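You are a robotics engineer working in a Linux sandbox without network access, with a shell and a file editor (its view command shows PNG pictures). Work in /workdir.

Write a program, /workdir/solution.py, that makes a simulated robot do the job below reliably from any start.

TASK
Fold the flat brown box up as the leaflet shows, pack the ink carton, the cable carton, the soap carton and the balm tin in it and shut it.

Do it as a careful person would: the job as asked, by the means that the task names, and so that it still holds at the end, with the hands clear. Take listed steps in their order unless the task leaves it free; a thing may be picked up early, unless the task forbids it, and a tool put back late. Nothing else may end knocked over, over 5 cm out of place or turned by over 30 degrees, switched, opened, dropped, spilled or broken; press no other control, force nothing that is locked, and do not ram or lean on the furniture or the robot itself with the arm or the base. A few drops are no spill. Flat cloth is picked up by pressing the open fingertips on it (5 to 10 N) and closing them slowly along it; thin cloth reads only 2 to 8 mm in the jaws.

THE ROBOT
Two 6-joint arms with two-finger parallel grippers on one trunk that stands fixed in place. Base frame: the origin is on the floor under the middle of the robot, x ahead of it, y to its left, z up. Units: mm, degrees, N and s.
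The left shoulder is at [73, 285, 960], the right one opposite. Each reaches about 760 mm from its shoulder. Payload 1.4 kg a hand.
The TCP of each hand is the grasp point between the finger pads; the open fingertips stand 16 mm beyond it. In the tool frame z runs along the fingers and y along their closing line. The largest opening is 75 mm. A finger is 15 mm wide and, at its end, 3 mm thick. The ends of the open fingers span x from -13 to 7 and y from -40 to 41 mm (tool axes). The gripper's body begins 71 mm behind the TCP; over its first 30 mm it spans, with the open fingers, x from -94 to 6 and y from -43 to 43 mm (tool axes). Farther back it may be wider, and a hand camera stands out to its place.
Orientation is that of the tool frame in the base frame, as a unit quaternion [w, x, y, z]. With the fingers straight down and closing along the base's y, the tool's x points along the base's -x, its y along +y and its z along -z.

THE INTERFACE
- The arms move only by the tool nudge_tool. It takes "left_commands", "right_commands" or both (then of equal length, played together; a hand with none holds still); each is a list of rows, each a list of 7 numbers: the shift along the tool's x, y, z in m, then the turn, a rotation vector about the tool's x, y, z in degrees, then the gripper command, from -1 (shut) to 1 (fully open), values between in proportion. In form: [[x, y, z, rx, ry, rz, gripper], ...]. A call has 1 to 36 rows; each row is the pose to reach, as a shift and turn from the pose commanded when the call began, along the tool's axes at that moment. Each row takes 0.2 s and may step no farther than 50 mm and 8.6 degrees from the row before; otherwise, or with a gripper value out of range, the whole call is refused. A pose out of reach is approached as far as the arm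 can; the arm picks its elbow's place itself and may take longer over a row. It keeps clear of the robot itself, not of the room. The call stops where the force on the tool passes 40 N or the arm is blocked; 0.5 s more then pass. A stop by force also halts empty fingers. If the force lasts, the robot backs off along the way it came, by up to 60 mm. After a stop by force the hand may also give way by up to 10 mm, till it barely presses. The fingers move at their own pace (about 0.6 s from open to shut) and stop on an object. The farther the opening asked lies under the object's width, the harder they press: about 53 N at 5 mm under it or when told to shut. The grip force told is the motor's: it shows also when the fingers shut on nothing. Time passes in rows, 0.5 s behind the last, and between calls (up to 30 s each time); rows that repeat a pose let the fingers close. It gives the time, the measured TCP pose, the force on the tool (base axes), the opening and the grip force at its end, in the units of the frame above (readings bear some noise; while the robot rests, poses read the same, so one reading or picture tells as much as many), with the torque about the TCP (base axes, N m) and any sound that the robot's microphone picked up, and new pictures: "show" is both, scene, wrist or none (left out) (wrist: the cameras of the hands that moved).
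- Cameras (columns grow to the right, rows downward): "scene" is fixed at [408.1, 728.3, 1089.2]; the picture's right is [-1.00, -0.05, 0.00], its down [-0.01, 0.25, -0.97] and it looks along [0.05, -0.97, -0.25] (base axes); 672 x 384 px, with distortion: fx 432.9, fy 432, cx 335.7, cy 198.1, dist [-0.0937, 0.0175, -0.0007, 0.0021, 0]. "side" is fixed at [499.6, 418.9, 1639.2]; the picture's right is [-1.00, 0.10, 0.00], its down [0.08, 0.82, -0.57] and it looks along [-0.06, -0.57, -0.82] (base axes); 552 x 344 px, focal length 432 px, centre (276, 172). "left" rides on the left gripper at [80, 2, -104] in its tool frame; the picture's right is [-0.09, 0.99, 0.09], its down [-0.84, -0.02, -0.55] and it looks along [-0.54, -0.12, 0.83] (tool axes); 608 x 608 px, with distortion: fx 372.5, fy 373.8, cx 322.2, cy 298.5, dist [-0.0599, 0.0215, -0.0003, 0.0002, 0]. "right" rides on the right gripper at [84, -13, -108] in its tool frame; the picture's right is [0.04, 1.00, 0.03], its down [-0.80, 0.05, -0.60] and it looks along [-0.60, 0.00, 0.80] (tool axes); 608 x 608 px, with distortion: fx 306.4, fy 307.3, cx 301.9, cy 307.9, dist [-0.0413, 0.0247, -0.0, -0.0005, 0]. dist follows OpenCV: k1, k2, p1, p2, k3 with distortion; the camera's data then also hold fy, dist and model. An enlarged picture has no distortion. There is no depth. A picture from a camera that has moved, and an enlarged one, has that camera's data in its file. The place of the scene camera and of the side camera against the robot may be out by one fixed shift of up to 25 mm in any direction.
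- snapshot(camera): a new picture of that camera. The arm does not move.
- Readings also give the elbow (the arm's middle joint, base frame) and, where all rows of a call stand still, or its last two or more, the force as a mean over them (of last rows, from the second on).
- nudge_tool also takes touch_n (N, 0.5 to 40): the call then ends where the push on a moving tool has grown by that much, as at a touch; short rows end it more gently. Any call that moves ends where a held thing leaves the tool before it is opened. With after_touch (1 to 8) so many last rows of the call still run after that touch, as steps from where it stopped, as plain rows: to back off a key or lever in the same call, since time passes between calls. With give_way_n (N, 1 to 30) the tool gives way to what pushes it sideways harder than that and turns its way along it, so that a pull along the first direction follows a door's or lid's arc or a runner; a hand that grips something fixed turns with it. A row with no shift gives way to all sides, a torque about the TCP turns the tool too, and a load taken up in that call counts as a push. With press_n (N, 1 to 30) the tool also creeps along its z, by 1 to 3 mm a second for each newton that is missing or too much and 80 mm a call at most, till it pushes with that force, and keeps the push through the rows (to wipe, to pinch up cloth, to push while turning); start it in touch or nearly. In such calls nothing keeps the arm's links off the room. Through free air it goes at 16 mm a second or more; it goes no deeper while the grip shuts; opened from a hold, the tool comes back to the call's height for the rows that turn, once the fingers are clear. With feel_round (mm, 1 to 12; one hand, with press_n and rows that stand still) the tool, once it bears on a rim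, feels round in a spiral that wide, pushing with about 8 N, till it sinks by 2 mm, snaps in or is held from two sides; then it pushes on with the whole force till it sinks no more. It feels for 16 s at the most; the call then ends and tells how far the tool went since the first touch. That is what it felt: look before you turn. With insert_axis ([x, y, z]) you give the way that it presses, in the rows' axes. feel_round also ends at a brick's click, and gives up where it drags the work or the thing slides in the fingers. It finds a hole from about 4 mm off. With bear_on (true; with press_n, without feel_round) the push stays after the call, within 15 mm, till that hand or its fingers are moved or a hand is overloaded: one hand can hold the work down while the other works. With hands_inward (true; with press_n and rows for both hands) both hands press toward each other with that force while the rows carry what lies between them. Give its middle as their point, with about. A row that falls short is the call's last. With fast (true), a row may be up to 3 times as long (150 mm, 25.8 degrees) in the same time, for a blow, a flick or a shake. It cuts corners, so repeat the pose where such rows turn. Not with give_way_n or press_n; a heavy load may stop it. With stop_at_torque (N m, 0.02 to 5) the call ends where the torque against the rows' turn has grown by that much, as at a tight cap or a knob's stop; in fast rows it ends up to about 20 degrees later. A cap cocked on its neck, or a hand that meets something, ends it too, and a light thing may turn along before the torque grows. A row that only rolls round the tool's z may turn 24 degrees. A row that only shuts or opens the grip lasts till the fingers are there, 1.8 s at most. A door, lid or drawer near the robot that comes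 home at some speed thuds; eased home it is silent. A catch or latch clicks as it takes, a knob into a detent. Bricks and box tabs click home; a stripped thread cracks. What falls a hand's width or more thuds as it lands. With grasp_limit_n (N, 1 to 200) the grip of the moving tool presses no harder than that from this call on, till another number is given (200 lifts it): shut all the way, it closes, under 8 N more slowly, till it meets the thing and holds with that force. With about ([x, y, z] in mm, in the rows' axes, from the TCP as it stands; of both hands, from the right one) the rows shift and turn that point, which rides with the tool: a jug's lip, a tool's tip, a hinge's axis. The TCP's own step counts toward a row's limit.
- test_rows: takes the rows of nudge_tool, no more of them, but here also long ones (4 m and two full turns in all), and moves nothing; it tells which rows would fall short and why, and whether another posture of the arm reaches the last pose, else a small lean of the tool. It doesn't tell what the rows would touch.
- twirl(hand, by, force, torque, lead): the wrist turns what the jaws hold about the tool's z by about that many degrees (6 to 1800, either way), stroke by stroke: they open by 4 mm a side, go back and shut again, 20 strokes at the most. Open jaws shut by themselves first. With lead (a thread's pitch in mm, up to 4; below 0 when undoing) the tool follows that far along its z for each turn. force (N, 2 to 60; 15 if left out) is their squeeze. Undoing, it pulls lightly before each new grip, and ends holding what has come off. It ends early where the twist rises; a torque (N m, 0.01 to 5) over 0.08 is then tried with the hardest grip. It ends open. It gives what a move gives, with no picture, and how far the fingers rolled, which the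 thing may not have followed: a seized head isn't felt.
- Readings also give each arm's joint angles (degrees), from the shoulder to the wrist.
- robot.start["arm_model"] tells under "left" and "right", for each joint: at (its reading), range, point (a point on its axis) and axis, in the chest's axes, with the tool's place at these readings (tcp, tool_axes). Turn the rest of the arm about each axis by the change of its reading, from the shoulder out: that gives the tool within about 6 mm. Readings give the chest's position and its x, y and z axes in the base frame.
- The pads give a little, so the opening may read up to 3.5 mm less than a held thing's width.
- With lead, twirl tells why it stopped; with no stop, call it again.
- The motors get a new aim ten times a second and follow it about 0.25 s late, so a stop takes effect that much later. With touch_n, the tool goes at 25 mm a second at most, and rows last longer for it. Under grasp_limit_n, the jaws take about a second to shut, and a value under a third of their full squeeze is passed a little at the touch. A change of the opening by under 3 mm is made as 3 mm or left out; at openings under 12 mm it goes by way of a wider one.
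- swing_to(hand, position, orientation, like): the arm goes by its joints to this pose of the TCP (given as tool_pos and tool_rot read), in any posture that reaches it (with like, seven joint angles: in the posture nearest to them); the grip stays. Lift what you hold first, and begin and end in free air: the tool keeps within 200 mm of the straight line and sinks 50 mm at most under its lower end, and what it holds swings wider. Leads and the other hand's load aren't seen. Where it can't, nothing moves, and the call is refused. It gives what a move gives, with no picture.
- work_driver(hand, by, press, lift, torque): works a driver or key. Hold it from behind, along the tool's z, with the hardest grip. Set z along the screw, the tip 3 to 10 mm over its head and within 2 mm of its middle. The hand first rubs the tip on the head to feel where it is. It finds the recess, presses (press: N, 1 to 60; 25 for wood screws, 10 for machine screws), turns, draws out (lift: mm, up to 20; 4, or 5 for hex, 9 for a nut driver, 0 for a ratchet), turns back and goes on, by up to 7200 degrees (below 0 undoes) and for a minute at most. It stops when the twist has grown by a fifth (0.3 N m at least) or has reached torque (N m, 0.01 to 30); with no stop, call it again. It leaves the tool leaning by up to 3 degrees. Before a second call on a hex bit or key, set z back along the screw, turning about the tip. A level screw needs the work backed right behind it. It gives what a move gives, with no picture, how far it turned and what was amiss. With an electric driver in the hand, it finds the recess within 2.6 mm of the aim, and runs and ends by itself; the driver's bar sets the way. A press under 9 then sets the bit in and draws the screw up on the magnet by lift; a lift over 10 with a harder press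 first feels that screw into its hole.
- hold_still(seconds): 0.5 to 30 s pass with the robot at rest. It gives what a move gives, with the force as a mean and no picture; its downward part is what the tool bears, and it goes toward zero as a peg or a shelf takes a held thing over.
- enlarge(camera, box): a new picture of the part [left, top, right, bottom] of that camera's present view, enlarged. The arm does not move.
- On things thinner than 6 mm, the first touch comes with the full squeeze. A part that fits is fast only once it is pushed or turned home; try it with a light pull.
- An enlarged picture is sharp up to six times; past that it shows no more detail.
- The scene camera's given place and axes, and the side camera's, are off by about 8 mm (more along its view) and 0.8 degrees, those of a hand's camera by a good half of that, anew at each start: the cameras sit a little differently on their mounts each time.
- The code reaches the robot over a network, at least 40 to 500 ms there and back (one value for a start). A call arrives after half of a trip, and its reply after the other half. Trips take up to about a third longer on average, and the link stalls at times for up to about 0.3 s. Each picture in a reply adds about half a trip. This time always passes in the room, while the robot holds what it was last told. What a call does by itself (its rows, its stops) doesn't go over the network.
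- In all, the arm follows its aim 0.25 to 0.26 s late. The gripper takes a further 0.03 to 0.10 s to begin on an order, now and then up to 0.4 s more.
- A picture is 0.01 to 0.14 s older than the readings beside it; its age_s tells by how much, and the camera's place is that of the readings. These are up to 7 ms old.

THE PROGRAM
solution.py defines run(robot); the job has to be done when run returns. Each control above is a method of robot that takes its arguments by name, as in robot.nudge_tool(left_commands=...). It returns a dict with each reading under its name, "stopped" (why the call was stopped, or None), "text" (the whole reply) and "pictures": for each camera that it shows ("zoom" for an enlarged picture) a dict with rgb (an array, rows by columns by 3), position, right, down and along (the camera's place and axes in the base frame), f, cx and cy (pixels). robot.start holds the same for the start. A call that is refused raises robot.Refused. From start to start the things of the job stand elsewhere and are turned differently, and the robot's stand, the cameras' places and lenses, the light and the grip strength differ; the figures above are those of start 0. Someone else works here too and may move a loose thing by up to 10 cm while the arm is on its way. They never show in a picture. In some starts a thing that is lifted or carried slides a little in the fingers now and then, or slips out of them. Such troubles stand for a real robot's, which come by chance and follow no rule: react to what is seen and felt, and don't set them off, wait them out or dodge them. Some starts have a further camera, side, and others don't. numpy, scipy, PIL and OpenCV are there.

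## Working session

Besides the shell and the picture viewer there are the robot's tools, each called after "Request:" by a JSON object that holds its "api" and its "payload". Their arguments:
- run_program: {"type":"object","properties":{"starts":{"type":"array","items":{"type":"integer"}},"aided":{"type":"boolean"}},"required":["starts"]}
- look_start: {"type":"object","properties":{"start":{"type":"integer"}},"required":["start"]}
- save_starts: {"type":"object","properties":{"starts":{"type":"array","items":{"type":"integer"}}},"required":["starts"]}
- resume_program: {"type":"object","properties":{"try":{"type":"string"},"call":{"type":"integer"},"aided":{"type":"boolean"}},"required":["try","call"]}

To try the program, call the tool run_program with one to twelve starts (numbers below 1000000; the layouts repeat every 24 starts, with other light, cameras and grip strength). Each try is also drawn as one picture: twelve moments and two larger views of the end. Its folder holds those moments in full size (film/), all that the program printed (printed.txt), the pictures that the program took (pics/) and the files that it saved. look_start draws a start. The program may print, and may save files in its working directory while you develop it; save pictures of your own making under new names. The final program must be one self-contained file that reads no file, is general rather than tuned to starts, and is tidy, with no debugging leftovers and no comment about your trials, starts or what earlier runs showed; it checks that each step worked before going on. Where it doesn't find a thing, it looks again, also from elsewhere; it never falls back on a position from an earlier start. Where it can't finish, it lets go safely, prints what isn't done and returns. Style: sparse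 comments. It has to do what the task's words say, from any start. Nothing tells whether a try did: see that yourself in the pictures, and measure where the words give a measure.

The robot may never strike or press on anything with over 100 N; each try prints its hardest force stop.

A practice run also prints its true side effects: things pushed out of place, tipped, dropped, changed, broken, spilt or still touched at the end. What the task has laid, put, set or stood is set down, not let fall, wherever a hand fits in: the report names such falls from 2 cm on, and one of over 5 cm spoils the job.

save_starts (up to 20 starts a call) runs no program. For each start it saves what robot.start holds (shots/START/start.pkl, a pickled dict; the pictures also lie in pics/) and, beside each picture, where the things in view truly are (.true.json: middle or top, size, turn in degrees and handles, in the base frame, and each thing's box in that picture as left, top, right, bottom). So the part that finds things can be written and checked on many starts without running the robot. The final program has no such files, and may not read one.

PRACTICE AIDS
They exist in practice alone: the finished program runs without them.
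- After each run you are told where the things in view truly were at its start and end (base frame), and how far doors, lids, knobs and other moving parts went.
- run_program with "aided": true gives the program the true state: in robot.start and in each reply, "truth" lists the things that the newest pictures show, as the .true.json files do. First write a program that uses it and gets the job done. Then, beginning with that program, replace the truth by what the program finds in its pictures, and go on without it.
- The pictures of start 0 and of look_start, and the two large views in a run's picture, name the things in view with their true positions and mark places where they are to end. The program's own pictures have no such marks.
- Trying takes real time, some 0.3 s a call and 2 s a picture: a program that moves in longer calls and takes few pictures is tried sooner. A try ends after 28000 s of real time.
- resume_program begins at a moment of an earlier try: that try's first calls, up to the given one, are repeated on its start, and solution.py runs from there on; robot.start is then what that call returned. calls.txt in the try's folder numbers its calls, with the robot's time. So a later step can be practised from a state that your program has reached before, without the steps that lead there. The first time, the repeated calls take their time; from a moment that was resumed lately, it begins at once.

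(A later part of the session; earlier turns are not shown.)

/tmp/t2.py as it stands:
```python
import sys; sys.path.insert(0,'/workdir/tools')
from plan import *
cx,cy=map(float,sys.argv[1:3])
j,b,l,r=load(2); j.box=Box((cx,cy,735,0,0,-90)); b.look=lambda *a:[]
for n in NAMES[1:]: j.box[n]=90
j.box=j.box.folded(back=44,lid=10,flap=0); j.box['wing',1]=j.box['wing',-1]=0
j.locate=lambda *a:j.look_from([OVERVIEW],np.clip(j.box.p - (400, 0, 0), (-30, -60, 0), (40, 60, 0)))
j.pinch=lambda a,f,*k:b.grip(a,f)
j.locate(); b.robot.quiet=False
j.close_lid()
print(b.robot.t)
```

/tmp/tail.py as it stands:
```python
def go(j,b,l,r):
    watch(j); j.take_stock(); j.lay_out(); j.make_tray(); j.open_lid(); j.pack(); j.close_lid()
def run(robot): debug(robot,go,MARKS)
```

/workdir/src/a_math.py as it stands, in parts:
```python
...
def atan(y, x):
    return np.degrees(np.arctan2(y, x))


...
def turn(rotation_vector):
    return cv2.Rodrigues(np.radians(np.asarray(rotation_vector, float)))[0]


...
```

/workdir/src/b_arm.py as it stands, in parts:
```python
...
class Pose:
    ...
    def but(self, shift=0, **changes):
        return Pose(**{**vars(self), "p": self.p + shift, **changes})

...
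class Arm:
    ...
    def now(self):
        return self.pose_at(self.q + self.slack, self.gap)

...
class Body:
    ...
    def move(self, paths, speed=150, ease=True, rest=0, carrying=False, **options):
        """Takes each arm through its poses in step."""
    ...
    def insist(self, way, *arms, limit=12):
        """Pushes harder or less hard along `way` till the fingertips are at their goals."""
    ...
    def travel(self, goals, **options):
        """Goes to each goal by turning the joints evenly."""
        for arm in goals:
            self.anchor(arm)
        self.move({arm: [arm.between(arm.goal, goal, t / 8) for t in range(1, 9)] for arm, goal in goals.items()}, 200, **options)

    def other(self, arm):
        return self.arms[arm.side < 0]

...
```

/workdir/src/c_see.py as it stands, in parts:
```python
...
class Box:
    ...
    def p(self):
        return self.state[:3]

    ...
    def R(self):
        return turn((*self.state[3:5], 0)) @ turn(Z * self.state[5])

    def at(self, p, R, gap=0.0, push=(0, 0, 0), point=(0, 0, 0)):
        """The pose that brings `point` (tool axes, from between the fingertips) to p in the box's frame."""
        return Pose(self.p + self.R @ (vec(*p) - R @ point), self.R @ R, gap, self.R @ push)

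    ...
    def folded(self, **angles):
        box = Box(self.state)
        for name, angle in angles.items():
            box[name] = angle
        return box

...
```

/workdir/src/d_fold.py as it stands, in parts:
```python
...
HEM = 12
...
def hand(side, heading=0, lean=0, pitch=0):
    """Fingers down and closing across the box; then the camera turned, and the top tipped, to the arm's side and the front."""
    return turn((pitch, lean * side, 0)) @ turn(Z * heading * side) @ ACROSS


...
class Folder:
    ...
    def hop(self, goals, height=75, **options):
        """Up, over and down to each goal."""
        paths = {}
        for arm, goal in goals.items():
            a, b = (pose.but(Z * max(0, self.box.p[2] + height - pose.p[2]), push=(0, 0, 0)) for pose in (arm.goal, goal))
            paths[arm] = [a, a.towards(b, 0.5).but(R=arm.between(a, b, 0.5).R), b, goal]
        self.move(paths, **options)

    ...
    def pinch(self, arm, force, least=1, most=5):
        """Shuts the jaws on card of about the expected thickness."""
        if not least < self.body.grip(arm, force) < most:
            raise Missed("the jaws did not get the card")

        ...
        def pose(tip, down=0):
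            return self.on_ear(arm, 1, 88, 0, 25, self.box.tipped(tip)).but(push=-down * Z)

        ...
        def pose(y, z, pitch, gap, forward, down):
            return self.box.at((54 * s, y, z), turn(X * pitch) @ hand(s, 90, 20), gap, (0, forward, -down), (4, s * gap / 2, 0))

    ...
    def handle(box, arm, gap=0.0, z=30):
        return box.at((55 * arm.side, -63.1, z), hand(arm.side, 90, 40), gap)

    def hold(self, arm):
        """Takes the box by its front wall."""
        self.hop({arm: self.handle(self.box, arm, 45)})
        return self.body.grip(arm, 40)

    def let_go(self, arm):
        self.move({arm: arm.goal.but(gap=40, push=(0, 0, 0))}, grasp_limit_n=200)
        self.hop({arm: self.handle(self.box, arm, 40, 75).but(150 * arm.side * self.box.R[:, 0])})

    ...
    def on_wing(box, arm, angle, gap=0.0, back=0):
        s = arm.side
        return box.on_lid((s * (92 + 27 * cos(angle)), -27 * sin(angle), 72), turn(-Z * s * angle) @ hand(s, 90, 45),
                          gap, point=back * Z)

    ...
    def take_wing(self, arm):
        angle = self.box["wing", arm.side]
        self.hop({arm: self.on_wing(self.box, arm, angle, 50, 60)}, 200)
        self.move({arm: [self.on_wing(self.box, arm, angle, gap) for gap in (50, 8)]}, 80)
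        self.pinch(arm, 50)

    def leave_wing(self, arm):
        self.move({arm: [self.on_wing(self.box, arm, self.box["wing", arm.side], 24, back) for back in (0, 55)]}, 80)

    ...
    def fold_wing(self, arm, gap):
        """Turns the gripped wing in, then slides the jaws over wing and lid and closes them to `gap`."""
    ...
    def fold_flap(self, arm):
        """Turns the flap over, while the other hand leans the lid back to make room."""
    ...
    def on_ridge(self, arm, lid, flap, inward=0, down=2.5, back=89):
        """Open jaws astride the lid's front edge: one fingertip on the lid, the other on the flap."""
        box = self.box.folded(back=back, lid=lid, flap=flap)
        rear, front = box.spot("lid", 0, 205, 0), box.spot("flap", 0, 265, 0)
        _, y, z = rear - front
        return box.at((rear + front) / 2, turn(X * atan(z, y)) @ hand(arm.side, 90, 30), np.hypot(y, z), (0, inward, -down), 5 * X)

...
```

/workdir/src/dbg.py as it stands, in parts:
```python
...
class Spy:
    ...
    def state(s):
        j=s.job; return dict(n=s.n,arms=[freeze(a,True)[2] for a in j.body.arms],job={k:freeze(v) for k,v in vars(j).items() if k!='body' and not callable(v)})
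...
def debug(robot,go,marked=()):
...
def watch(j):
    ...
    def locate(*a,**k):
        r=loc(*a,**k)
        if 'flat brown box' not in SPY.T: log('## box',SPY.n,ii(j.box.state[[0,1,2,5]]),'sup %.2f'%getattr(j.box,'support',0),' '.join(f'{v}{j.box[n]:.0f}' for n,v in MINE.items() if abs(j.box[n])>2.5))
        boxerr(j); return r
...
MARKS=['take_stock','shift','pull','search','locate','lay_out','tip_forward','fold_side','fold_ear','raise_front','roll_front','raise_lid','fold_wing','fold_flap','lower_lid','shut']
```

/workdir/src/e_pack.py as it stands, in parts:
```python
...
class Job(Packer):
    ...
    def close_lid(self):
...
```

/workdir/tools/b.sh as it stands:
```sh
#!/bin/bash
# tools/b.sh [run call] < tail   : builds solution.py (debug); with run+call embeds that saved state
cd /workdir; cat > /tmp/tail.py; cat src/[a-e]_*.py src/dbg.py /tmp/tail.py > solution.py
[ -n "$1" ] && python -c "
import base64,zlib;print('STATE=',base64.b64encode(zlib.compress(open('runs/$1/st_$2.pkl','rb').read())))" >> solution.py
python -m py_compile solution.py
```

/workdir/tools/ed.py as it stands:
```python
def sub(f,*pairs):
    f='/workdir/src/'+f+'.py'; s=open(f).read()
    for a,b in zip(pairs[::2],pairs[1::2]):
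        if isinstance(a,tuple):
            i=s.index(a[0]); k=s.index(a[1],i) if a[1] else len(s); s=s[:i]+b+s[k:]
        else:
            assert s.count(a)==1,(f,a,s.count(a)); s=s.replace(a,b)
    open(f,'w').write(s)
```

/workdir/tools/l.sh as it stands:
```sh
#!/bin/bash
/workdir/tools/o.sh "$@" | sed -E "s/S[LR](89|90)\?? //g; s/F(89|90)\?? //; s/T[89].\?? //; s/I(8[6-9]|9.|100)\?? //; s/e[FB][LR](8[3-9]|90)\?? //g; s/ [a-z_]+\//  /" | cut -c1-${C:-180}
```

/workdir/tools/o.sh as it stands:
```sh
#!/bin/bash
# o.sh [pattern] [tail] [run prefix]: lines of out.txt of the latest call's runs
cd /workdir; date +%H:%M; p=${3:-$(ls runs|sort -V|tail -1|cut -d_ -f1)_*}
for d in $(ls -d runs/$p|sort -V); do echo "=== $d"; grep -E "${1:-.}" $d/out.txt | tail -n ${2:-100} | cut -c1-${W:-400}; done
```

```bash
cd /workdir && mkdir -p old/src_ctx7 && cp src/[a-e]_*.py old/src_ctx7/ && python - <<'E'
import sys; sys.path.insert(0,'tools')
from ed import sub
sub('d_fold',
('    def fold_wing(','    def fold_flap('),
'''    def twist_wing(self, arm):
        for angle, rest in ((112, 12), (62, 0)):
            angles = np.linspace(self.box["wing", arm.side], angle, 10)
            self.move({arm: [self.on_wing(self.box, arm, a) for a in angles]}, rest=rest)
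            self.box["wing", arm.side] = angle

    def hem(self, arm, gap):
        """Slides the jaws over the lid and its half-folded wing, and closes them to `gap`."""
        box, holder = self.box, self.other(arm)
        self.move({arm: [self.on_wing(box, arm, 25, 40, 75), self.astride(box, arm, 135, -5, 44)]})
        path = [self.astride(box, arm, *step) for step in ((108, -5, 44), (85, -5, 44, 4.5), (66, -5, 36, 3), (66, -4, 18))]
        self.move({arm: path, holder: [holder.goal.but(push=-pose.push) for pose in path]}, 50)
        self.move({arm: self.astride(box, arm, gap=gap)}, ease=False, rest=15)
        box["wing", arm.side] = 93

''',
'def astride(box, arm, x, y, gap, force=0):','def astride(box, arm, x=66, y=-3, gap=HEM, force=0):',
'(x * arm.side, y, 67), hand(arm.side, 90, 68)','(x * arm.side, y, 64), hand(arm.side, 90, 68)',
'holder, 64, -3, HEM) for','holder) for',
'((78, 28), (85, 38), (87, 53))','((78, 28), (85, 38), (87, 50))',
'self.astride(self.box, arm, 64, -3, HEM)}, 60, ease=lid > 50)','self.astride(self.box, arm)}, 60, ease=lid == 50)',
'((64, -8, 26), (76','((66, -8, 26), (76')
sub('e_pack',
('        self.fold_wing(right, 0)','        self.leave_wing(right)'),
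'''        self.twist_wing(left)
        self.twist_wing(right)
        self.leave_wing(right)
        self.hem(right, 0)
        self.move({right: [self.astride(self.box, right, x, y, 75) for x, y in ((66, -10), (92, -15), (150, -15))]}, 80)
        self.take_wing(right)
        self.leave_wing(left)
        self.hem(left, HEM)
''')
sub('dbg',"'fold_wing',","'hem','pack',")
E
tools/b.sh < tools/full.txt; python /tmp/t2.py 350 0 | sed -n '12,45p' | cut -c1-110;  python /tmp/t2.py 330 -20 | grep -E 'lower|gap'| cut -c1-90; python /tmp/t2.py 365 20 | grep -E 'lower|gap'| cut -c1-90
```

```text
13 close_lid/twist_wing l:41plat  Lf:wL=0 Rf:wR=0 Lf:fl=4
14 close_lid/twist_wing l:41plat  Lf:fl=7 Lf:wL=0 Rf:wR=0
15 close_lid/twist_wing r:41plat gap 42 body-j5 Lf:wL=0 Rf:wR=0 Rf:fl=4
16 close_lid/twist_wing r:41plat  Lf:wL=0 Rf:fl=7 Rf:wR=0
17 close_lid/leave_wing r:37plat  Lf:wL=0
18 close_lid/hem r:20J5  Lf:wL=0
19 close_lid/hem r:20J5 l:41plat  Lf:wL=0 Rf:wR=0 Rf:L=3 Rf:fl=3
20 close_lid/hem r:23J5  Lf:wL=0 Rf:L=0 Rf:fl=0 Rf:wR=0
21 close_lid r:20J5  Lf:wL=0 Rf:L=5 Rf:fl=5 Rf:wR=0
22 take_wing/hop r:20J5  Lf:wL=0
23 close_lid/take_wing r:49plat  Lf:wL=0 Rf:wR=2
24 <lambda>/grip r:50plat  Lf:wL=0 Rf:wR=0
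25 close_lid/leave_wing l:37plat  Rf:wR=0
26 close_lid/hem l:20J5  Rf:wR=0
27 close_lid/hem l:20J5 r:50plat  Rf:wR=0 Lf:wL=0 Lf:L=3 Lf:fl=3
28 close_lid/hem l:23J5  Lf:L=1 Lf:fl=1 Lf:wL=0 Rf:wR=0
29 close_lid/leave_wing r:49plat  Lf:L=1 Lf:fl=1 Lf:wL=0
30 fold_flap/hop r:25J4  Lf:L=1 Lf:fl=1 Lf:wL=0
31 close_lid/fold_flap r:27J3  Lf:L=1 Lf:fl=1 Lf:wL=0 Rf:fl=0
32 <lambda>/grip r:30J3  Lf:L=1 Lf:fl=1 Lf:wL=0 Rf:fl=0
33 fold_flap/twist r:16J4 l:18J5  Lf:L=0 Lf:fl=0 Lf:wL=0 Rf:fl=0 Rf:L=0 Rb:wR=6
34 fold_flap/twist r:29J4 l:19J5  Rf:L=0 Rf:fl=0 Lf:L=0 Lf:fl=0 Lf:wL=0
35 close_lid/fold_flap r:35plat  Lf:L=1 Lf:fl=1 Lf:wL=0 Rf:fl=4
36 close_lid/lower_lid r:13J4  Lf:L=1 Lf:fl=0 Lf:wL=0
37 close_lid/lower_lid l:24J5  Lf:L=0 Lf:fl=0 Lf:wL=0
38 close_lid/lower_lid l:26plat  Lf:L=0 Lf:fl=0 Lf:wL=0
39 close_lid/lower_lid l:13J4  Lf:L=0 Lf:fl=0 Lf:wL=0
40 close_lid/lower_lid r:17J4  Lf:L=1 Lf:fl=0 Lf:wL=0
41 close_lid/lower_lid r:33J3  Lf:L=1 Lf:fl=0 Lf:wL=0 Rf:L=0 Rf:fl=0
42 close_lid/lower_lid l:10J4  Lf:L=5 Lf:fl=6 Lf:wL=0 Rf:L=0 Rf:fl=0 Lf:SL=5
43 close_lid/shut r:37J3 l:18plat  Rf:L=0 Rf:fl=0
44 close_lid/shut l:29J3 gap 34 body-fB Rf:L=0 Rf:fl=0 Lf:B=0 Lf:L=0
45 close_lid/shut r:46J3 l:33J3 gap 37 body-fB Lf:B=0 Lf:L=0 Rf:L=0 Rf:fl=0
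46 close_lid/shut r:43plat  Lf:B=0 Lf:L=0 Rf:L=0 Rf:fl=0
15 close_lid/twist_wing r:34plat gap 42 body-j5 Lf:wL=0 Rf:wR=0 Rf:fl=4
36 close_lid/lower_lid r:14J4  Lf:L=1 Lf:fl=0 Lf:wL=0
37 close_lid/lower_lid l:26J5  Lf:L=0 Lf:fl=0 Lf:wL=0
38 close_lid/lower_lid l:22plat  Lf:L=0 Lf:fl=0 Lf:wL=0
39 close_lid/lower_lid l:6J4  Lf:L=0 Lf:fl=0 Lf:wL=0
40 close_lid/lower_lid r:18J4  Lf:L=1 Lf:fl=0 Lf:wL=0
41 close_lid/lower_lid r:36J4  Lf:L=1 Lf:fl=0 Lf:wL=0 Rf:L=0 Rf:fl=0
42 close_lid/lower_lid l:1J4  Lf:L=5 Lf:fl=6 Lf:wL=0 Rf:L=0 Rf:fl=0 Lf:SL=5
44 close_lid/shut l:32J3 gap 34 body-fB Rf:L=0 Rf:fl=0 Lf:B=0 Lf:L=0
45 close_lid/shut r:44plat l:36J3 gap 37 body-fB Lf:B=0 Lf:L=0 Rf:L=0 Rf:fl=0
48 close_lid/shut r:32plat l:36J3 gap 36 body-body Lf:B=0 Lf:L=0 Rf:T=4 Rf:I=4 Rf:L=0 Rf:f
49 close_lid/shut r:49J3 gap 35 body-j5 Lf:B=0 Lf:L=0 Rf:L=0 Rb:L=0 Rc:L=0 Rf:fl=2 Rb:fl=0
50 close_lid/shut r:50J3 l:32J3 gap 39 body-j5 Lf:B=7 Lf:L=7 Rf:F=7 Rf:T=7 Rf:L=0 Rb:L=0 R
52 look_from/rise l:26J3 r:43J3 gap 33 body-j5 
53 look_from/travel l:27J3 r:40J5 gap 28 body-j5 
15 close_lid/twist_wing r:41J3 gap 41 body-j5 Lf:wL=0 Rf:wR=0 Rf:fl=4
36 close_lid/lower_lid r:12J4  Lf:L=1 Lf:fl=0 Lf:wL=0
37 close_lid/lower_lid l:22J5  Lf:L=0 Lf:fl=0 Lf:wL=0
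38 close_lid/lower_lid l:26J5  Lf:L=0 Lf:fl=0 Lf:wL=0
39 close_lid/lower_lid l:19J4  Lf:L=0 Lf:fl=0 Lf:wL=0
40 close_lid/lower_lid r:16J4  Lf:L=1 Lf:fl=0 Lf:wL=0
41 close_lid/lower_lid r:29J3  Lf:L=1 Lf:fl=0 Lf:wL=0 Rf:L=0 Rf:fl=0
42 close_lid/lower_lid l:17J4  Lf:L=5 Lf:fl=6 Lf:wL=0 Rf:L=0 Rf:fl=0 Lf:SL=5
44 close_lid/shut l:27J3 gap 34 body-fB Rf:L=0 Rf:fl=0 Lf:B=0 Lf:L=0
45 close_lid/shut r:43J3 l:32J3 gap 37 body-fB Lf:B=0 Lf:L=0 Rf:L=0 Rf:fl=0
48 close_lid/shut r:42J3 l:32J3 gap 36 body-body Lf:B=0 Lf:L=0 Rf:T=4 Rf:I=4 Rf:L=0 Rf:fl=
49 close_lid/shut r:42J3 gap 35 body-j5 Lf:B=0 Lf:L=0 Rf:L=0 Rb:L=0 Rc:L=0 Rf:fl=2 Rb:fl=0
50 close_lid/shut r:42J3 l:28J3 gap 39 body-j5 Lf:B=7 Lf:L=7 Rf:F=7 Rf:T=7 Rf:L=0 Rb:L=0 R
52 look_from/rise l:21J3 r:36J3 gap 33 body-j5 
53 look_from/travel l:23J3 r:37J3 gap 30 body-j5 
```

```bash
cd /workdir && python - <<'E'
import sys; sys.path.insert(0,'tools')
from ed import sub
sub('d_fold',
('    def hold(','    def let_go('),
'''    def hold(self, arm, x):
        """Takes the box by its front wall and sets it straight, `x` ahead of the robot."""
        self.hop({arm: self.handle(self.box, arm, 45)})
        self.pinch(arm, 40, 6, 13)
        self.box.state[[0, 1, 5]] = x, np.clip(self.box.p[1], -10, 20), -90
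        self.move({arm: self.handle(self.box, arm)}, 60)

''')
sub('e_pack',
('        self.hold(left)\n        normal','        self.raise_lid'),
'''        normal, offset = self.table.edges[0]
        self.hold(left, np.clip(offset / normal[0] + 80, 345, 365))
''',
'        self.hold(left)\n        self.stand_lid','        self.hold(left, 370)\n        self.stand_lid')
E
tools/b.sh < tools/full.txt; python /tmp/t2.py 350 0 | awk '{print $1,$2,$3,$4}' | grep -E ':(1?[0-9])[Jp]'
tools/b.sh 053_start5 312 <<'E'
def go(j,b,l,r):
    watch(j); j.close_lid()
def run(robot): debug(robot,go,MARKS)
E
```

```text
34 fold_flap/twist r:18J4 l:18J5
35 fold_flap/twist r:30J4 l:19J5
37 close_lid/lower_lid r:10J4 Lf:L=1
40 close_lid/lower_lid l:17J4 Lf:L=0
41 close_lid/lower_lid r:15J4 Lf:L=1
43 close_lid/lower_lid l:15J4 Lf:L=5
53 look_from/rise l:18J3 r:37J3
```

Request:
{"api": "resume_program", "payload": {"try": "053_start5", "call": 312, "aided": true}}

```text
start 5: the program ran to its end; ended at 919 s after 62 calls; force stops 0; side effects: none; picture: runs/055_start5/film.png
truly, at the start (base frame, mm): flat brown box middle [379.0, -51.0, 746.0], turned -128.0 degrees; ink carton middle [263.0, 143.0, 753.0], turned 43.0 degrees; flat brown box inside top [381.0, -52.0, 747.0], turned -128.0 degrees; cable carton middle [367.0, 119.0, 756.0], turned 63.0 degrees; soap carton middle [306.0, -299.0, 753.0], turned -161.0 degrees; balm tin middle [418.0, -337.0, 753.0], turned -82.0 degrees; flat brown box wall top middle [284.0, 23.0, 746.0], turned to -0.0 degrees (shut 90.0, open 0.0); flat brown box inner wall middle [262.0, 40.0, 746.0], turned to -0.0 degrees (shut 90.0, open 0.0); flat brown box front wall middle [307.0, 5.0, 746.0], turned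 to -0.0 degrees (shut 90.0, open 0.0); flat brown box right back ear middle [378.0, -203.0, 746.0], turned to 0.0 degrees (shut 90.0, open 0.0); flat brown box right side middle [305.0, -147.0, 746.0], turned to 0.0 degrees (shut 90.0, open 0.0); flat brown box left front ear middle [380.0, 102.0, 746.0], turned to -0.0 degrees (shut 90.0, open 0.0); flat brown box right front ear middle [232.0, -91.0, 746.0], turned to -0.0 degrees (shut 90.0, open 0.0); flat brown box right lid wing middle [455.0, -249.0, 746.0], turned to 0.0 degrees (shut 90.0, open 0.0); flat brown box left side middle [454.0, 46.0, 746.0], turned to -0.0 degrees (shut 90.0, open 0.0); flat brown box back wall middle [452.0, -107.0, 746.0], turned to -0.0 degrees (shut 90.0, open 0.0)
truly, at the end (base frame, mm): flat brown box middle [375.0, 2.0, 746.0], turned -89.0 degrees; ink carton middle [380.0, -29.0, 756.0], turned 92.0 degrees; flat brown box inside top [377.0, 2.0, 747.0], turned -89.0 degrees; cable carton middle [384.0, 49.0, 756.0], turned 92.0 degrees; soap carton middle [382.0, -36.0, 774.0], turned -88.0 degrees; balm tin middle [384.0, 40.0, 774.0], turned -73.0 degrees; flat brown box right side middle [377.0, -94.0, 771.0], turned to 89.5 degrees (shut 90.0, open 0.0); flat brown box left side middle [373.0, 99.0, 771.0], turned to 89.5 degrees (shut 90.0, open 0.0); flat brown box right lid wing middle [382.0, -89.0, 776.0], turned to 92.5 degrees (shut 90.0, open 0.0); flat brown box left lid wing middle [378.0, 92.0, 776.0], turned to 98.5 degrees (shut 90.0, open 0.0); flat brown box right front ear middle [313.0, -66.0, 771.0], turned to 89.6 degrees (shut 90.0, open 0.0); flat brown box left front ear middle [310.0, 69.0, 771.0], turned to 89.6 degrees (shut 90.0, open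 0.0); flat brown box wall top middle [312.0, 1.0, 796.0], turned to 82.8 degrees (shut 90.0, open 0.0); flat brown box left back ear middle [437.0, 73.0, 771.0], turned to 89.6 degrees (shut 90.0, open 0.0); flat brown box right back ear middle [440.0, -65.0, 771.0], turned to 89.4 degrees (shut 90.0, open 0.0); flat brown box inner wall middle [315.0, 1.0, 772.0], turned to 96.3 degrees (shut 90.0, open 0.0)
truly, parts that move: flat brown box wall top turns from 90 (shut) to 0 (open) degrees: -0 at the start, -0 to 82.8 on the way, 82.8 at the end; flat brown box inner wall turns from 90 (shut) to 0 (open) degrees: -0 at the start, -0 to 99.7 on the way, 96.3 at the end; flat brown box front wall turns from 90 (shut) to 0 (open) degrees: -0 at the start, -0 to 90.2 on the way, 89.5 at the end; flat brown box right back ear turns from 90 (shut) to 0 (open) degrees: 0 at the start, 0 to 89.4 on the way, 89.4 at the end; flat brown box right side turns from 90 (shut) to 0 (open) degrees: 0 at the start, 0 to 89.5 on the way, 89.5 at the end; flat brown box left front ear turns from 90 (shut) to 0 (open) degrees: -0 at the start, -0 to 89.8 on the way, 89.6 at the end; flat brown box right front ear turns from 90 (shut) to 0 (open) degrees: -0 at the start, -0 to 89.7 on the way, 89.6 at the end; flat brown box right lid wing turns from 90 (shut) to 0 (open) degrees: 0 at the start, 0 to 172 on the way, 92.5 at the end
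```

```bash
cd /workdir && C=170 tools/l.sh '^(3|## [>EM])' 70 | sed -E 's/close_lid//'
```

```text
12:59
===  055_start5
313  travel L -190,-36,152 d -1,0,-3 f -4,-1,3 g0 R 191,-23,153 d 0,0,-2 f 3,0,3 g0 | 337,3,746,-92,0 wR7
316  hop L -56,-65,29 d -1,-2,-1 f -3,0,6 g44 | 337,3,746,-92,0 B36
317  grip L -54,-63,29 d 1,0,-1 f -7,-2,13 g9 | 335,3,746,-91,0 B36
318  hold L -55,-66,29 d 0,-3,-1 f 0,1,-1 g9 | 371,3,746,-90,0 B36
319  hop R 162,151,126 d 1,-1,-1 f 0,0,0 g72 | 371,3,746,-90,0 B36 wR7
320  stand_lid R 120,87,119 d 1,3,-1 f 1,-1,2 g9 | 371,3,746,-90,0 L28 wR7
321  grip R 120,86,119 d 1,3,-1 f 1,-1,2 g2 | 371,3,746,-90,0 L29 wR4
322  let_go L -56,-66,29 d -1,-3,-1 f 1,1,-1 g41 | 371,3,746,-90,0 L29 wR4
323  hop L -204,-65,74 d 1,-2,-1 f -2,0,5 g41 | 371,3,746,-90,0 B61 L29 wR4
324  hop L -163,86,161 d -2,1,-1 f 0,0,0 g50 | 371,3,746,-90,0 B61 L29 wR4
325  take_wing L -119,89,119 d 0,3,-1 f 0,0,0 g10 | 371,3,746,-90,0 B61 L29 wR4
326  grip L -119,89,119 d 0,3,-1 f -1,0,1 g2 | 370,3,746,-90,0 B61 L29 wR4
327  twist_wing L -80,58,118 d 2,-2,-2 f -1,3,-4 g2 | 365,-1,746,-89,0 B57 L32 wL110 wR6
328  twist_wing L -104,60,119 d 0,-1,-1 f 0,-1,1 g2 | 365,4,746,-90,0 B57 L32 wL63 wR5
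329  twist_wing R 82,60,118 d 0,0,-2 f 0,0,1 g2 | 367,8,746,-91,0 B59 L31 wL64 wR110
330  twist_wing R 107,61,119 d 3,-1,-1 f 0,0,0 g2 | 366,2,746,-90,0 B59 L31 wL61 wR62
331  leave_wing R 122,27,159 d -1,-1,0 f 0,1,-1 g25 | 366,2,746,-90,0 B59 L31 wL61 wR60
332  hem R 135,80,110 d 0,0,-2 f 0,0,1 g44 | 366,2,746,-90,0 B59 L31 wL61 wR60
333  hem L -105,62,121 d 0,1,1 f 0,1,-1 g2 R 67,83,113 d 1,2,1 f -1,0,-1 g18 | 371,5,746,-89,0 B60 L30 wL62 wR149
334  hem R 68,84,112 d 2,1,0 f -2,0,-1 g5 | 368,8,746,-91,0 B60 L29 wL63 wR172
335  R 149,70,110 d -1,-1,-2 f 2,0,1 g75 | 369,8,746,-90,0 B60 L30 wL62 wR98
336  hop R 89,16,161 d 0,-1,-1 f 0,2,-2 g49 | 369,7,746,-90,0 B60 L30 wL62 wR98
337  take_wing R 89,60,121 d -2,2,1 f 0,-2,3 g8 | 369,7,746,-90,0 B60 L30 wL62 wR95
338  grip R 89,60,121 d -2,2,1 f 0,-2,3 g2 | 369,7,746,-90,0 B60 L30 wL62 wR92
339  leave_wing L -124,27,158 d -1,0,0 f 0,0,0 g25 | 369,7,746,-90,0 B60 L30 wL60 wR92
340  hem L -135,80,111 d 0,0,-1 f 0,0,1 g44 | 369,7,746,-90,0 B60 L30 wL60 wR92
341  hem L -67,82,112 d -1,0,0 f 0,0,0 g17 R 89,60,120 d -1,2,0 f 0,-1,1 g2 | 369,5,746,-90,0 B60 L30 wL153 wR93
342  hem L -67,82,112 d -1,0,0 f -1,0,1 g10 | 368,4,746,-89,0 B60 L30 wL164 wR93
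343  leave_wing R 90,19,158 d 1,-1,-1 f 0,0,1 g25 | 368,4,746,-89,0 B60 L30 wL164 wR93
344  hop R 60,78,226 d -1,1,1 f -1,0,-3 g59 | 368,4,746,-89,0 B60 L30 wL164 wR93
345  fold_flap R 46,87,183 d 1,3,0 f 0,-1,2 g8 | 368,4,746,-90,0 B60 L31 fl4 wL165 wR93
346  grip R 46,86,183 d 1,3,0 f 0,-1,3 g2 | 368,4,746,-90,0 B60 L31 fl10 wL165 wR93
347  twist L -67,126,95 d -1,1,-2 f 1,0,0 g10 R 47,136,148 d 3,0,-3 f 0,1,0 g2 | 369,4,746,-89,0 B37 L28 fl102 wL164 wR93
348  twist L -67,83,112 d -1,0,0 f 0,0,0 g10 R 47,76,177 d 2,1,0 f 0,-1,0 g2 | 366,3,746,-89,0 B59 L29 fl57 wL164 wR93
349  fold_flap R 61,39,201 d 1,1,-1 f 0,-1,1 g30 | 366,3,746,-90,0 B59 L29 fl56 wL164 wR93
350  lower_lid R 116,3,207 d 0,-2,0 f 0,0,0 g55 | 366,3,746,-90,0 B59 L29 fl56 wL164 wR93
351  lower_lid L -66,54,112 d 0,-2,1 f 0,1,0 g10 | 364,2,746,-89,0 B68 L36 fl56 wL164 wR93
352  lower_lid L -66,33,104 d 0,-1,0 f 2,2,-2 g10 | 364,2,746,-89,0 B72 L49 fl56 wL164 wR93
353  lower_lid L -65,21,97 d 1,1,4 f 1,1,-2 g11 | 364,2,746,-89,0 B75 L58 fl56 wL166 wR93
354  lower_lid R -4,-25,168 d 0,0,0 f 1,1,4 g55 | 364,2,746,-89,0 B76 L58 fl56 wL166 wR93
355  lower_lid R -7,-18,119 d -3,7,1 f 0,-1,-3 g55 | 365,2,746,-89,0 B77 L58 fl71 wL165 wR92
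356  lower_lid L -140,12,83 d 0,1,0 f 0,0,0 g58 | 365,2,746,-89,0 B79 L58 fl71 wL108 wR92
357  shut L -137,99,90 d 0,-1,1 f -1,0,1 g0 R -1,-35,97 d 4,0,-2 f 0,1,-1 g52 | 365,2,746,-89,0 L67 fl68 wL99 wR93
358  shut L 2,74,39 d -1,0,0 f 0,0,0 g0 | 365,2,746,-89,0 B84 L67 fl69 wL99 wR93
359  shut L 2,70,39 d -1,-4,0 f -1,-2,1 g0 R 0,-30,89 d 5,-1,-3 f -1,4,-2 g39 | 370,2,746,-89,0 B85 L71 fl91 wR93
360  insist L 3,72,39 d -1,-2,-1 f -1,-2,1 g0 R 0,-29,90 d 4,0,-3 f 0,3,-1 g39 | 372,2,746,-89,0 B85 L71 fl91 wR93
361  insist L 2,73,39 d -1,-1,0 f -1,-2,1 g0 R 0,-28,90 d 4,1,-2 f 1,2,1 g39 | 373,2,746,-89,0 B85 L71 fl91 wR93
362  shut R -1,-34,79 d 3,0,1 f -4,7,-11 g39 | 373,2,746,-89,0 B85 L75 fl88
363  shut R -3,-35,67 d 2,1,-1 f 0,3,-2 g39 | 375,3,746,-89,0 B86 L81 fl93
364  shut L 4,77,42 d 0,3,2 f 0,0,0 g0 R -2,-38,75 d 2,6,-2 f 0,-1,0 g51 | 375,2,746,-89,0 B86 L81 fl93
365  shut R -2,-43,56 d 2,3,-2 f 2,-1,4 g51 | 375,2,746,-89,0 B88 L93 fl87
366  insist R -2,-43,55 d 2,3,-3 f 1,-1,2 g51 | 375,2,746,-89,0 B88 L93 fl86
367  insist R -4,-44,56 d 0,2,-2 f 1,0,4 g51 | 375,2,746,-89,0 B88 L94 fl86
368  insist R -7,-44,58 d -3,2,0 f 1,0,2 g51 | 375,2,746,-89,0 B88 L94 fl86
369  shut L 2,94,38 d -2,-1,-2 f 0,0,1 g0 R -7,-44,58 d -2,2,0 f 1,0,2 g51 | 375,2,746,-89,0 B88 L94 fl86
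370  shut R -4,-47,78 d 0,-1,0 f 0,0,0 g51 | 375,2,746,-89,0 B88 L94 fl86
371  rise L 2,93,153 d -2,-1,-3 f -2,0,4 g0 R -5,-47,156 d 0,0,1 f 0,0,0 g51 | 375,2,746,-89,0 B88 L94 fl86
372  travel L -190,-69,154 d 0,1,-1 f -1,0,1 g0 R 190,-69,153 d 0,1,-2 f 4,-1,3 g0 | 375,2,746,-89,0 wL98 wR92
```

View /workdir/runs/055_start5/film.png

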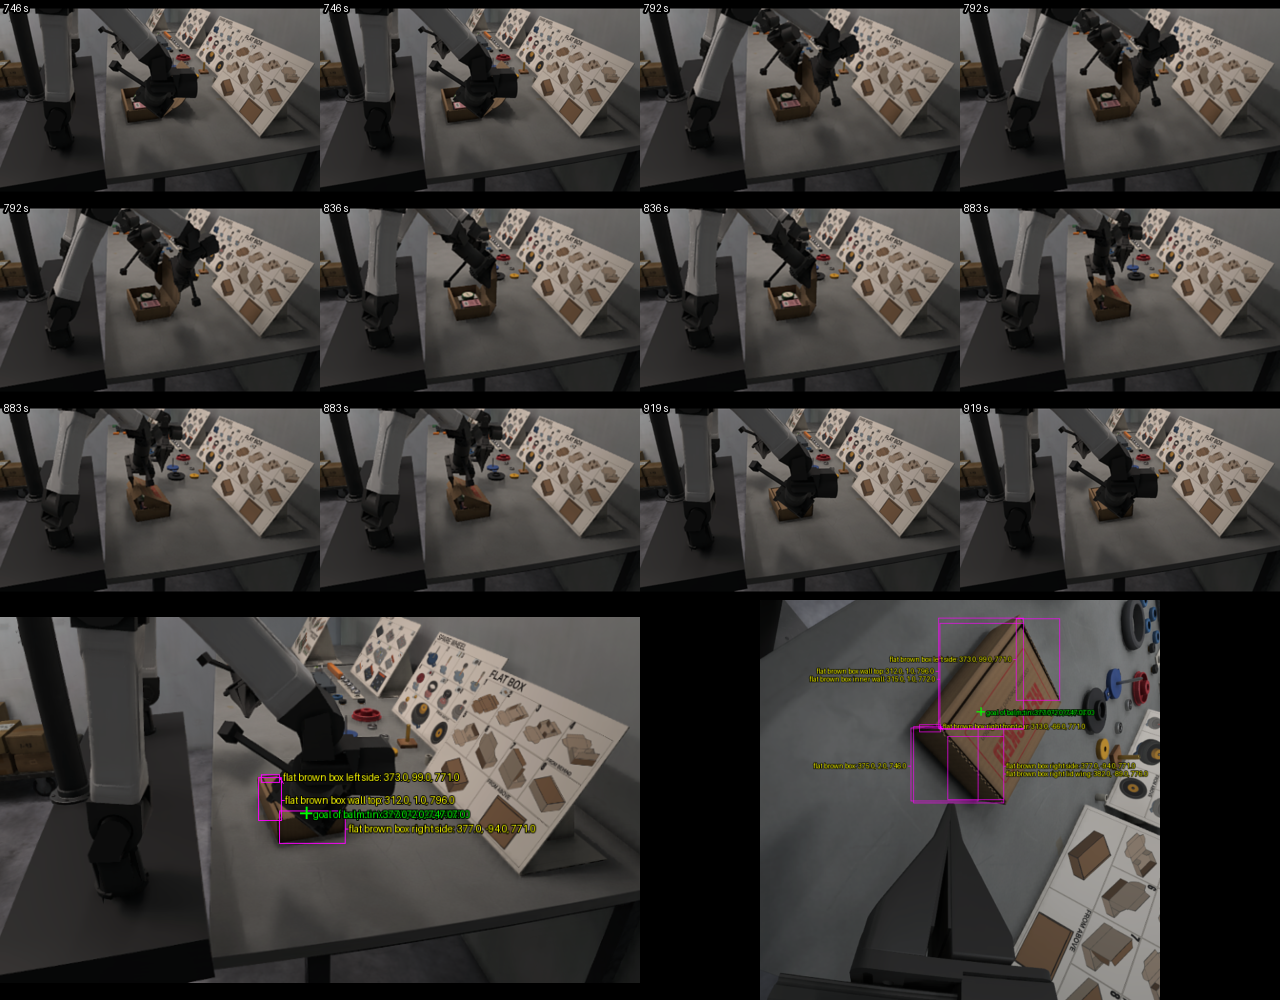

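```bash
cd /workdir && tail -3 runs/055_start5/out.txt; ls runs/055_start5/pics | tail -3
```

```text
## 374 918s locate(lid) | 375,2,746,-89,0 SL90 SR90 eFL90 eFR90 eBL90 eBR89 F90? T83 I96 B88? L94? fl86? wL98 wR92
## box 368,-1,745,-89 err [-1.   0.1  0.   0.3] sup 0.79 SL95/90 eBL80/90 eBR80/89 T62/83 I108/96 wL90/98
## 374 918s end | 375,2,746,-89,0 SL90 SR90 eFL90 eFR90 eBL90 eBR89 F90? T83 I96 B88? L94? fl86? wL98 wR92
427_left.png
428_right.json
428_right.png
```

```bash
cd /workdir && python - <<'E'
import sys; sys.path.insert(0,'tools')
from ed import sub
sub('d_fold','HEM = 12','HEM = 13',
('    def on_ridge(',None),
'''    def on_ridge(self, arm, lid, flap, inward=0):
        """Open jaws astride the lid's front edge: one fingertip on the lid, the other on the flap."""
        box = self.box.folded(back=89, lid=lid, flap=flap)
        rear, front = box.spot("lid", 0, 224 - flap / 3, 0), box.spot("flap", 0, 263, 0)
        _, y, z = rear - front
        return box.at((rear + front) / 2, turn(X * atan(z, y)) @ hand(arm.side, 90, 30), np.hypot(y, z), (0, inward, -2.5), 5 * X)

    def on_lid(self, arm, lid, down):
        spot = self.box.folded(back=90, lid=lid).spot("lid", 0, 198, 0)
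        return self.box.at(spot, turn(-X * 6) @ hand(arm.side, 90, 30), 53, -down * Z, (5, -26 * arm.side, 0))

    def lower_lid(self, arm):
        """Leads the lid down by its hemmed wing, till the other hand can keep it there."""
        presser = self.other(arm)
        ridge = self.on_ridge(presser, 47, 58)
        over = ridge.but(42 * Z, R=self.on_ridge(presser, 54, 58).R, push=(0, 0, 0))
        self.move({presser: over.but(self.box.R @ (120 * presser.side, 30, 40))})
        for back, lid in ((78, 28), (85, 38), (87, 52)):
            self.box = self.box.folded(back=back, lid=lid)
            self.move({arm: self.astride(self.box, arm)}, 60, ease=lid > 50)
        self.move({presser: over})
        self.move({presser: [ridge, self.on_ridge(presser, 50, 58)]}, 60)
        self.move({arm: [self.astride(self.box, arm, *step) for step in
                         ((66, -8, 26), (76, -14, 46), (92, -16, 58), (140, -16, 58))]}, 60, grasp_limit_n=200)

    def shut(self, arm):
        """Tucks the flap in, against a finger behind the box, and presses the lid home."""
        stop, inward = self.other(arm), self.box.R[:, 1]
        behind = self.box.at((0, 75, 36), hand(stop.side, 90, 45, -10), point=5 * X)
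        self.move({arm: self.on_ridge(arm, 60, 64, 1), stop: behind.but(self.box.R @ (140 * stop.side, 25, 50))}, 80)
        self.move({stop: [behind.but(25 * inward), behind]}, 80)
        self.move({arm: self.on_ridge(arm, 62, 110, 7.5), stop: behind.but(push=-6.5 * inward)}, 40)
        self.move({arm: self.on_ridge(arm, 69, 110, 7.5)}, 40)
        self.move({arm: self.on_ridge(arm, 77, 108, 6.5)}, 40)
        self.move({arm: [self.on_ridge(arm, 77, 102, 1), self.on_lid(arm, 78, 3)], stop: behind}, 40)
        for force in (3, 7, 12):
            self.move({arm: self.on_lid(arm, 90, force)}, 40)
            if arm.now.p[2] < arm.goal.p[2]:
                break
        self.move({arm: arm.goal, stop: behind.but(20 * inward)}, rest=20)
        self.move({arm: self.on_lid(arm, 90, 0).but(20 * Z)}, 40)
        self.box = self.box.folded(back=88, lid=92, flap=88)

''')
sub('b_arm',('    def insist(','    def travel('),'')
E
tools/b.sh < tools/full.txt; python /tmp/t2.py 350 0 | sed -n '36,60p' | cut -c1-150
tools/b.sh 055_start5 349 <<'E'
def go(j,b,l,r):
    watch(j); j.lower_lid(l); j.shut(r); j.locate('lid')
def run(robot): debug(robot,go,MARKS)
E
```

```text
37 close_lid/lower_lid r:10J4  Lf:L=2 Lf:fl=0 Lf:wL=0
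38 close_lid/lower_lid l:24J5  Lf:L=0 Lf:fl=0 Lf:wL=0
39 close_lid/lower_lid l:28J5  Lf:L=0 Lf:fl=0 Lf:wL=0
40 close_lid/lower_lid l:13J4  Lf:L=0 Lf:fl=0 Lf:wL=0
41 close_lid/lower_lid r:14J4  Lf:L=2 Lf:fl=0 Lf:wL=0
42 close_lid/lower_lid r:28J4  Lf:L=2 Lf:fl=0 Lf:wL=0 Rf:L=0 Rf:fl=0
43 close_lid/lower_lid l:11J4  Lf:L=5 Lf:fl=6 Lf:wL=0 Rf:L=0 Rf:fl=0 Lf:SL=3
44 close_lid/shut r:31J3 l:22plat  Rf:L=0 Rf:fl=0
45 close_lid/shut l:25J3 gap 24 body-fB Rf:L=0 Rf:fl=0 Lf:B=0 Lf:L=0
46 close_lid/shut r:40J3 l:30J3 gap 19 body-fB Lf:B=0 Lf:L=0 Rf:L=0 Rf:fl=0
47 close_lid/shut r:43J3 gap 25 body-fB Lf:B=0 Lf:L=0 Rf:L=0 Rf:fl=0
48 close_lid/shut r:47J3 gap 36 body-fB Lf:B=0 Lf:L=0 Rf:L=0 Rb:L=1 Rf:fl=0 Rb:fl=0 Rf:T=7 Rf:I=7
49 close_lid/shut r:42J3 l:30J3 gap 30 body-body Lf:B=0 Lf:L=0 Rf:T=6 Rf:I=7 Rf:L=0 Rb:L=1 Rf:fl=0 Rb:fl=0
50 close_lid/shut r:42J3 gap 30 body-body Lf:B=0 Lf:L=0 Rf:L=0 Rb:L=0 Rf:fl=0 Rb:fl=0 Rf:T=5 Rc:L=0 Rc:fl=2 Rc:wR=4 Rf:F=7
51 close_lid/shut r:43J3 gap 30 body-body Lf:B=0 Lf:L=0 Rf:F=7 Rf:T=5 Rf:L=0 Rb:L=0 Rc:L=0 Rf:fl=0 Rb:fl=0 Rc:fl=2 Rc:wR=4
52 close_lid/shut r:43J3 gap 30 body-body Lf:B=0 Lf:L=0 Rf:F=7 Rf:T=5 Rf:L=0 Rb:L=0 Rc:L=0 Rf:fl=0 Rb:fl=0 Rc:fl=2 Rc:wR=4
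53 close_lid/shut r:43J3 l:26J3 gap 35 body-j5 Lf:B=8 Lf:L=8 Rf:F=7 Rf:T=5 Rf:L=0 Rb:L=0 Rc:L=0 Rf:fl=0 Rb:fl=0 Rc:fl=2 Rc:wR=4
54 close_lid/shut r:42J3 gap 43 body-j5 Rf:L=0 Rb:L=0 Rc:L=3 Rf:fl=0 Rb:fl=0 Rc:fl=6 Rc:wR=7
55 look_from/rise l:18J3 r:37J3 gap 26 body-j5 
56 look_from/travel l:20J3 r:38J3 gap 24 body-j5 
162.20000000000002
```

Request:
{"api": "resume_program", "payload": {"try": "055_start5", "call": 349, "aided": true}}

```text
start 5: the program ran to its end; ended at 927 s after 31 calls; force stops 0; side effects: none; picture: runs/056_start5/film.png
truly, at the start (base frame, mm): flat brown box middle [379.0, -51.0, 746.0], turned -128.0 degrees; ink carton middle [263.0, 143.0, 753.0], turned 43.0 degrees; flat brown box inside top [381.0, -52.0, 747.0], turned -128.0 degrees; cable carton middle [367.0, 119.0, 756.0], turned 63.0 degrees; soap carton middle [306.0, -299.0, 753.0], turned -161.0 degrees; balm tin middle [418.0, -337.0, 753.0], turned -82.0 degrees; flat brown box wall top middle [284.0, 23.0, 746.0], turned to -0.0 degrees (shut 90.0, open 0.0); flat brown box inner wall middle [262.0, 40.0, 746.0], turned to -0.0 degrees (shut 90.0, open 0.0); flat brown box front wall middle [307.0, 5.0, 746.0], turned to -0.0 degrees (shut 90.0, open 0.0); flat brown box right back ear middle [378.0, -203.0, 746.0], turned to 0.0 degrees (shut 90.0, open 0.0); flat brown box right side middle [305.0, -147.0, 746.0], turned to 0.0 degrees (shut 90.0, open 0.0); flat brown box left front ear middle [380.0, 102.0, 746.0], turned to -0.0 degrees (shut 90.0, open 0.0); flat brown box right front ear middle [232.0, -91.0, 746.0], turned to -0.0 degrees (shut 90.0, open 0.0); flat brown box right lid wing middle [455.0, -249.0, 746.0], turned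 to 0.0 degrees (shut 90.0, open 0.0); flat brown box left side middle [454.0, 46.0, 746.0], turned to -0.0 degrees (shut 90.0, open 0.0); flat brown box back wall middle [452.0, -107.0, 746.0], turned to -0.0 degrees (shut 90.0, open 0.0)
truly, at the end (base frame, mm): flat brown box middle [303.0, -33.0, 746.0], turned -100.0 degrees; ink carton middle [304.0, -64.0, 756.0], turned 80.0 degrees; flat brown box inside top [304.0, -34.0, 747.0], turned -100.0 degrees; cable carton middle [323.0, 10.0, 756.0], turned 81.0 degrees; soap carton middle [306.0, -72.0, 774.0], turned -100.0 degrees; balm tin middle [325.0, 2.0, 774.0], turned -85.0 degrees; flat brown box right lid wing middle [379.0, -140.0, 848.0], turned to 91.9 degrees (shut 90.0, open 0.0); flat brown box lid flap middle [403.0, -52.0, 907.0], turned to 86.3 degrees (shut 90.0, open 0.0); flat brown box lid middle [413.0, -53.0, 842.0], turned to 35.2 degrees (shut 90.0, open 0.0); flat brown box right back ear middle [354.0, -113.0, 771.0], turned to 85.8 degrees (shut 90.0, open 0.0); hub cover middle [588.0, 264.0, 757.0], turned 77.0 degrees; flat brown box right side middle [285.0, -129.0, 771.0], turned to 89.1 degrees (shut 90.0, open 0.0); flat brown box left lid wing middle [411.0, 37.0, 848.0], turned to 99.1 degrees (shut 90.0, open 0.0); flat brown box back wall middle [386.0, -48.0, 764.0], turned to 45.3 degrees (shut 90.0, open 0.0); flat brown box left side middle [320.0, 62.0, 771.0], turned to 89.1 degrees (shut 90.0, open 0.0); flat brown box left back ear middle [379.0, 23.0, 771.0], turned to 85.8 degrees (shut 90.0, open 0.0)
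truly, parts that move: flat brown box wall top turns from 90 (shut) to 0 (open) degrees: -0 at the start, -0 to 80.8 on the way, 80.5 at the end; flat brown box inner wall turns from 90 (shut) to 0 (open) degrees: -0 at the start, -0 to 99.7 on the way, 98.6 at the end; flat brown box front wall turns from 90 (shut) to 0 (open) degrees: -0 at the start, -0 to 90.2 on the way, 89.5 at the end; flat brown box right back ear turns from 90 (shut) to 0 (open) degrees: 0 at the start, 0 to 89.5 on the way, 85.8 at the end; flat brown box right side turns from 90 (shut) to 0 (open) degrees: 0 at the start, 0 to 89.1 on the way, 89.1 at the end; flat brown box left front ear turns from 90 (shut) to 0 (open) degrees: -0 at the start, -0 to 89.8 on the way, 89.6 at the end; flat brown box right front ear turns from 90 (shut) to 0 (open) degrees: -0 at the start, -0 to 89.7 on the way, 89.6 at the end; flat brown box right lid wing turns from 90 (shut) to 0 (open) degrees: 0 at the start, 0 to 172 on the way, 91.9 at the end
exception
```

```bash
cd /workdir && C=170 tools/l.sh '^(3|## [>EMb])' 70 | sed -E 's/close_lid//'
```

```text
13:05
===  056_start5
350 lower_lid R 116,10,208 d 0,-1,0 f 1,1,3 g52 | 366,3,746,-90,0 B59 L29 fl56 wL164 wR93
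351 lower_lid L -66,56,112 d 0,0,1 f 1,1,0 g11 | 365,2,746,-89,0 B67 L36 fl56 wL162 wR93
352 lower_lid L -66,32,104 d 0,-2,0 f 0,1,0 g11 | 365,2,746,-89,0 B74 L47 fl56 wL162 wR93
353 lower_lid L -65,19,95 d 1,0,4 f 3,2,-2 g11 | 365,2,746,-89,0 B77 L58 fl56 wL164
354 lower_lid R -4,-17,167 d 0,1,0 f 1,0,1 g52 | 365,2,746,-89,0 B77 L58 fl56 wL164 wR92
355 lower_lid R -4,-19,121 d 0,3,-1 f -1,-1,-3 g52 | 365,2,746,-89,0 B78 L59 fl64 wL162 wR92
356 lower_lid L -140,12,81 d 0,2,0 f 1,1,-1 g58 | 365,3,746,-89,0 B79 L58 fl64 wL108 wR92
357 shut L -136,99,90 d 0,-1,1 f -2,0,3 g0 R -3,-27,103 d 1,4,0 f 0,0,-2 g52 | 365,3,746,-89,0 L63 fl77 wL105 wR92
358 shut L 3,76,39 d 0,1,0 f -1,0,1 g0 | 365,3,746,-89,0 B83 L63 fl77 wL103 wR92
359 shut L 1,67,37 d -2,-8,-2 f -2,-5,4 g0 R -3,-10,90 d 2,9,0 f -1,6,-2 g53 | 369,4,746,-89,0 B84 L66 fl117 wL99 wR92
360 shut R -7,10,89 d -3,33,9 f -1,3,-4 g52 | 356,4,746,-87,0 B82 L42 fl130 wL99 wR92
361 shut R -6,2,79 d -2,29,12 f -1,1,-3 g52 | 355,4,746,-87,0 B82 L51 fl129 wL99 wR92
362 shut L 5,73,40 d 2,-2,1 f -1,0,0 g0 R -9,-5,81 d -5,33,6 f -1,-6,-2 g54 | 355,4,746,-87,0 B78 L57 fl140 wL99 wR92
363 shut R -11,-5,70 d -7,35,12 f -4,-4,-12 g55 | 355,4,746,-87,0 B78 L58 fl141 wL99 wR92
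364 shut R -12,-4,68 d -8,36,10 f -2,-4,-12 g55 | 355,5,746,-87,0 B78 L58 fl142 wL99 wR92
365 shut R -12,-4,67 d -8,36,8 f -2,-4,-16 g55 | 355,5,746,-87,0 B77 L58 fl142 wL99 wR92
366 shut L 4,95,39 d 1,-1,0 f 0,0,0 g0 R -14,-2,66 d -9,38,8 f -2,-4,-16 g54 | 355,6,746,-87,0 B77 L58 fl143 wL99 wR92
367 shut R -13,-18,85 d -9,23,7 f -1,-3,-5 g53 | 337,3,746,-89,0 B89 L38 fl144 wL99 wR92
## > 367 shut stopped in row 7 (right hand): the held thing left the tool; the commanded pose is now the measured one
368 shut L 4,95,39 d 1,-1,0 f 0,0,0 g0 R -12,-20,83 d -8,20,5 f 0,-3,-2 g53 | 337,3,746,-89,0 B89 L39 fl144 wL99 wR92
369  rise L 4,95,154 d 1,0,-1 f 1,0,-1 g0 R -3,-41,155 d 1,0,0 f 0,0,-1 g52 | 296,-3,746,-89,0 B67 L38 fl86 wL99 wR92
370  anchor L 4,95,155 d 1,0,0 f 1,0,-2 g0 | 296,-3,746,-89,0 B67 L38 fl86 wL99 wR92
371  anchor R -2,-42,156 d 2,-2,1 f -1,0,-2 g52 | 296,-3,746,-89,0 B67 L39 fl86 wL99 wR92
372  travel L -190,-69,154 d 0,1,-1 f 0,-1,1 g0 R 190,-70,154 d 0,0,-1 f 0,0,0 g0 | 303,-33,746,-100,0 L35 fl86 wL99 wR92
375  travel L -298,-70,206 d 1,0,1 f 0,-1,-4 g0 R 300,-71,205 d -1,-1,0 f 0,0,0 g0 | 303,-33,746,-100,0 B45 L35 fl86 wL99 wR92
378  travel L -280,41,185 d -1,1,0 f 0,0,2 g0 R 282,42,185 d 1,2,0 f 0,0,-1 g0 | 303,-33,746,-100,0 B45 L35 fl86 wL99 wR92
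## EXC <run_path>.Failed: the box was not found again [('go', 1721), ('locate', 1710), ('w', 1682), ('locate', 972)]
```

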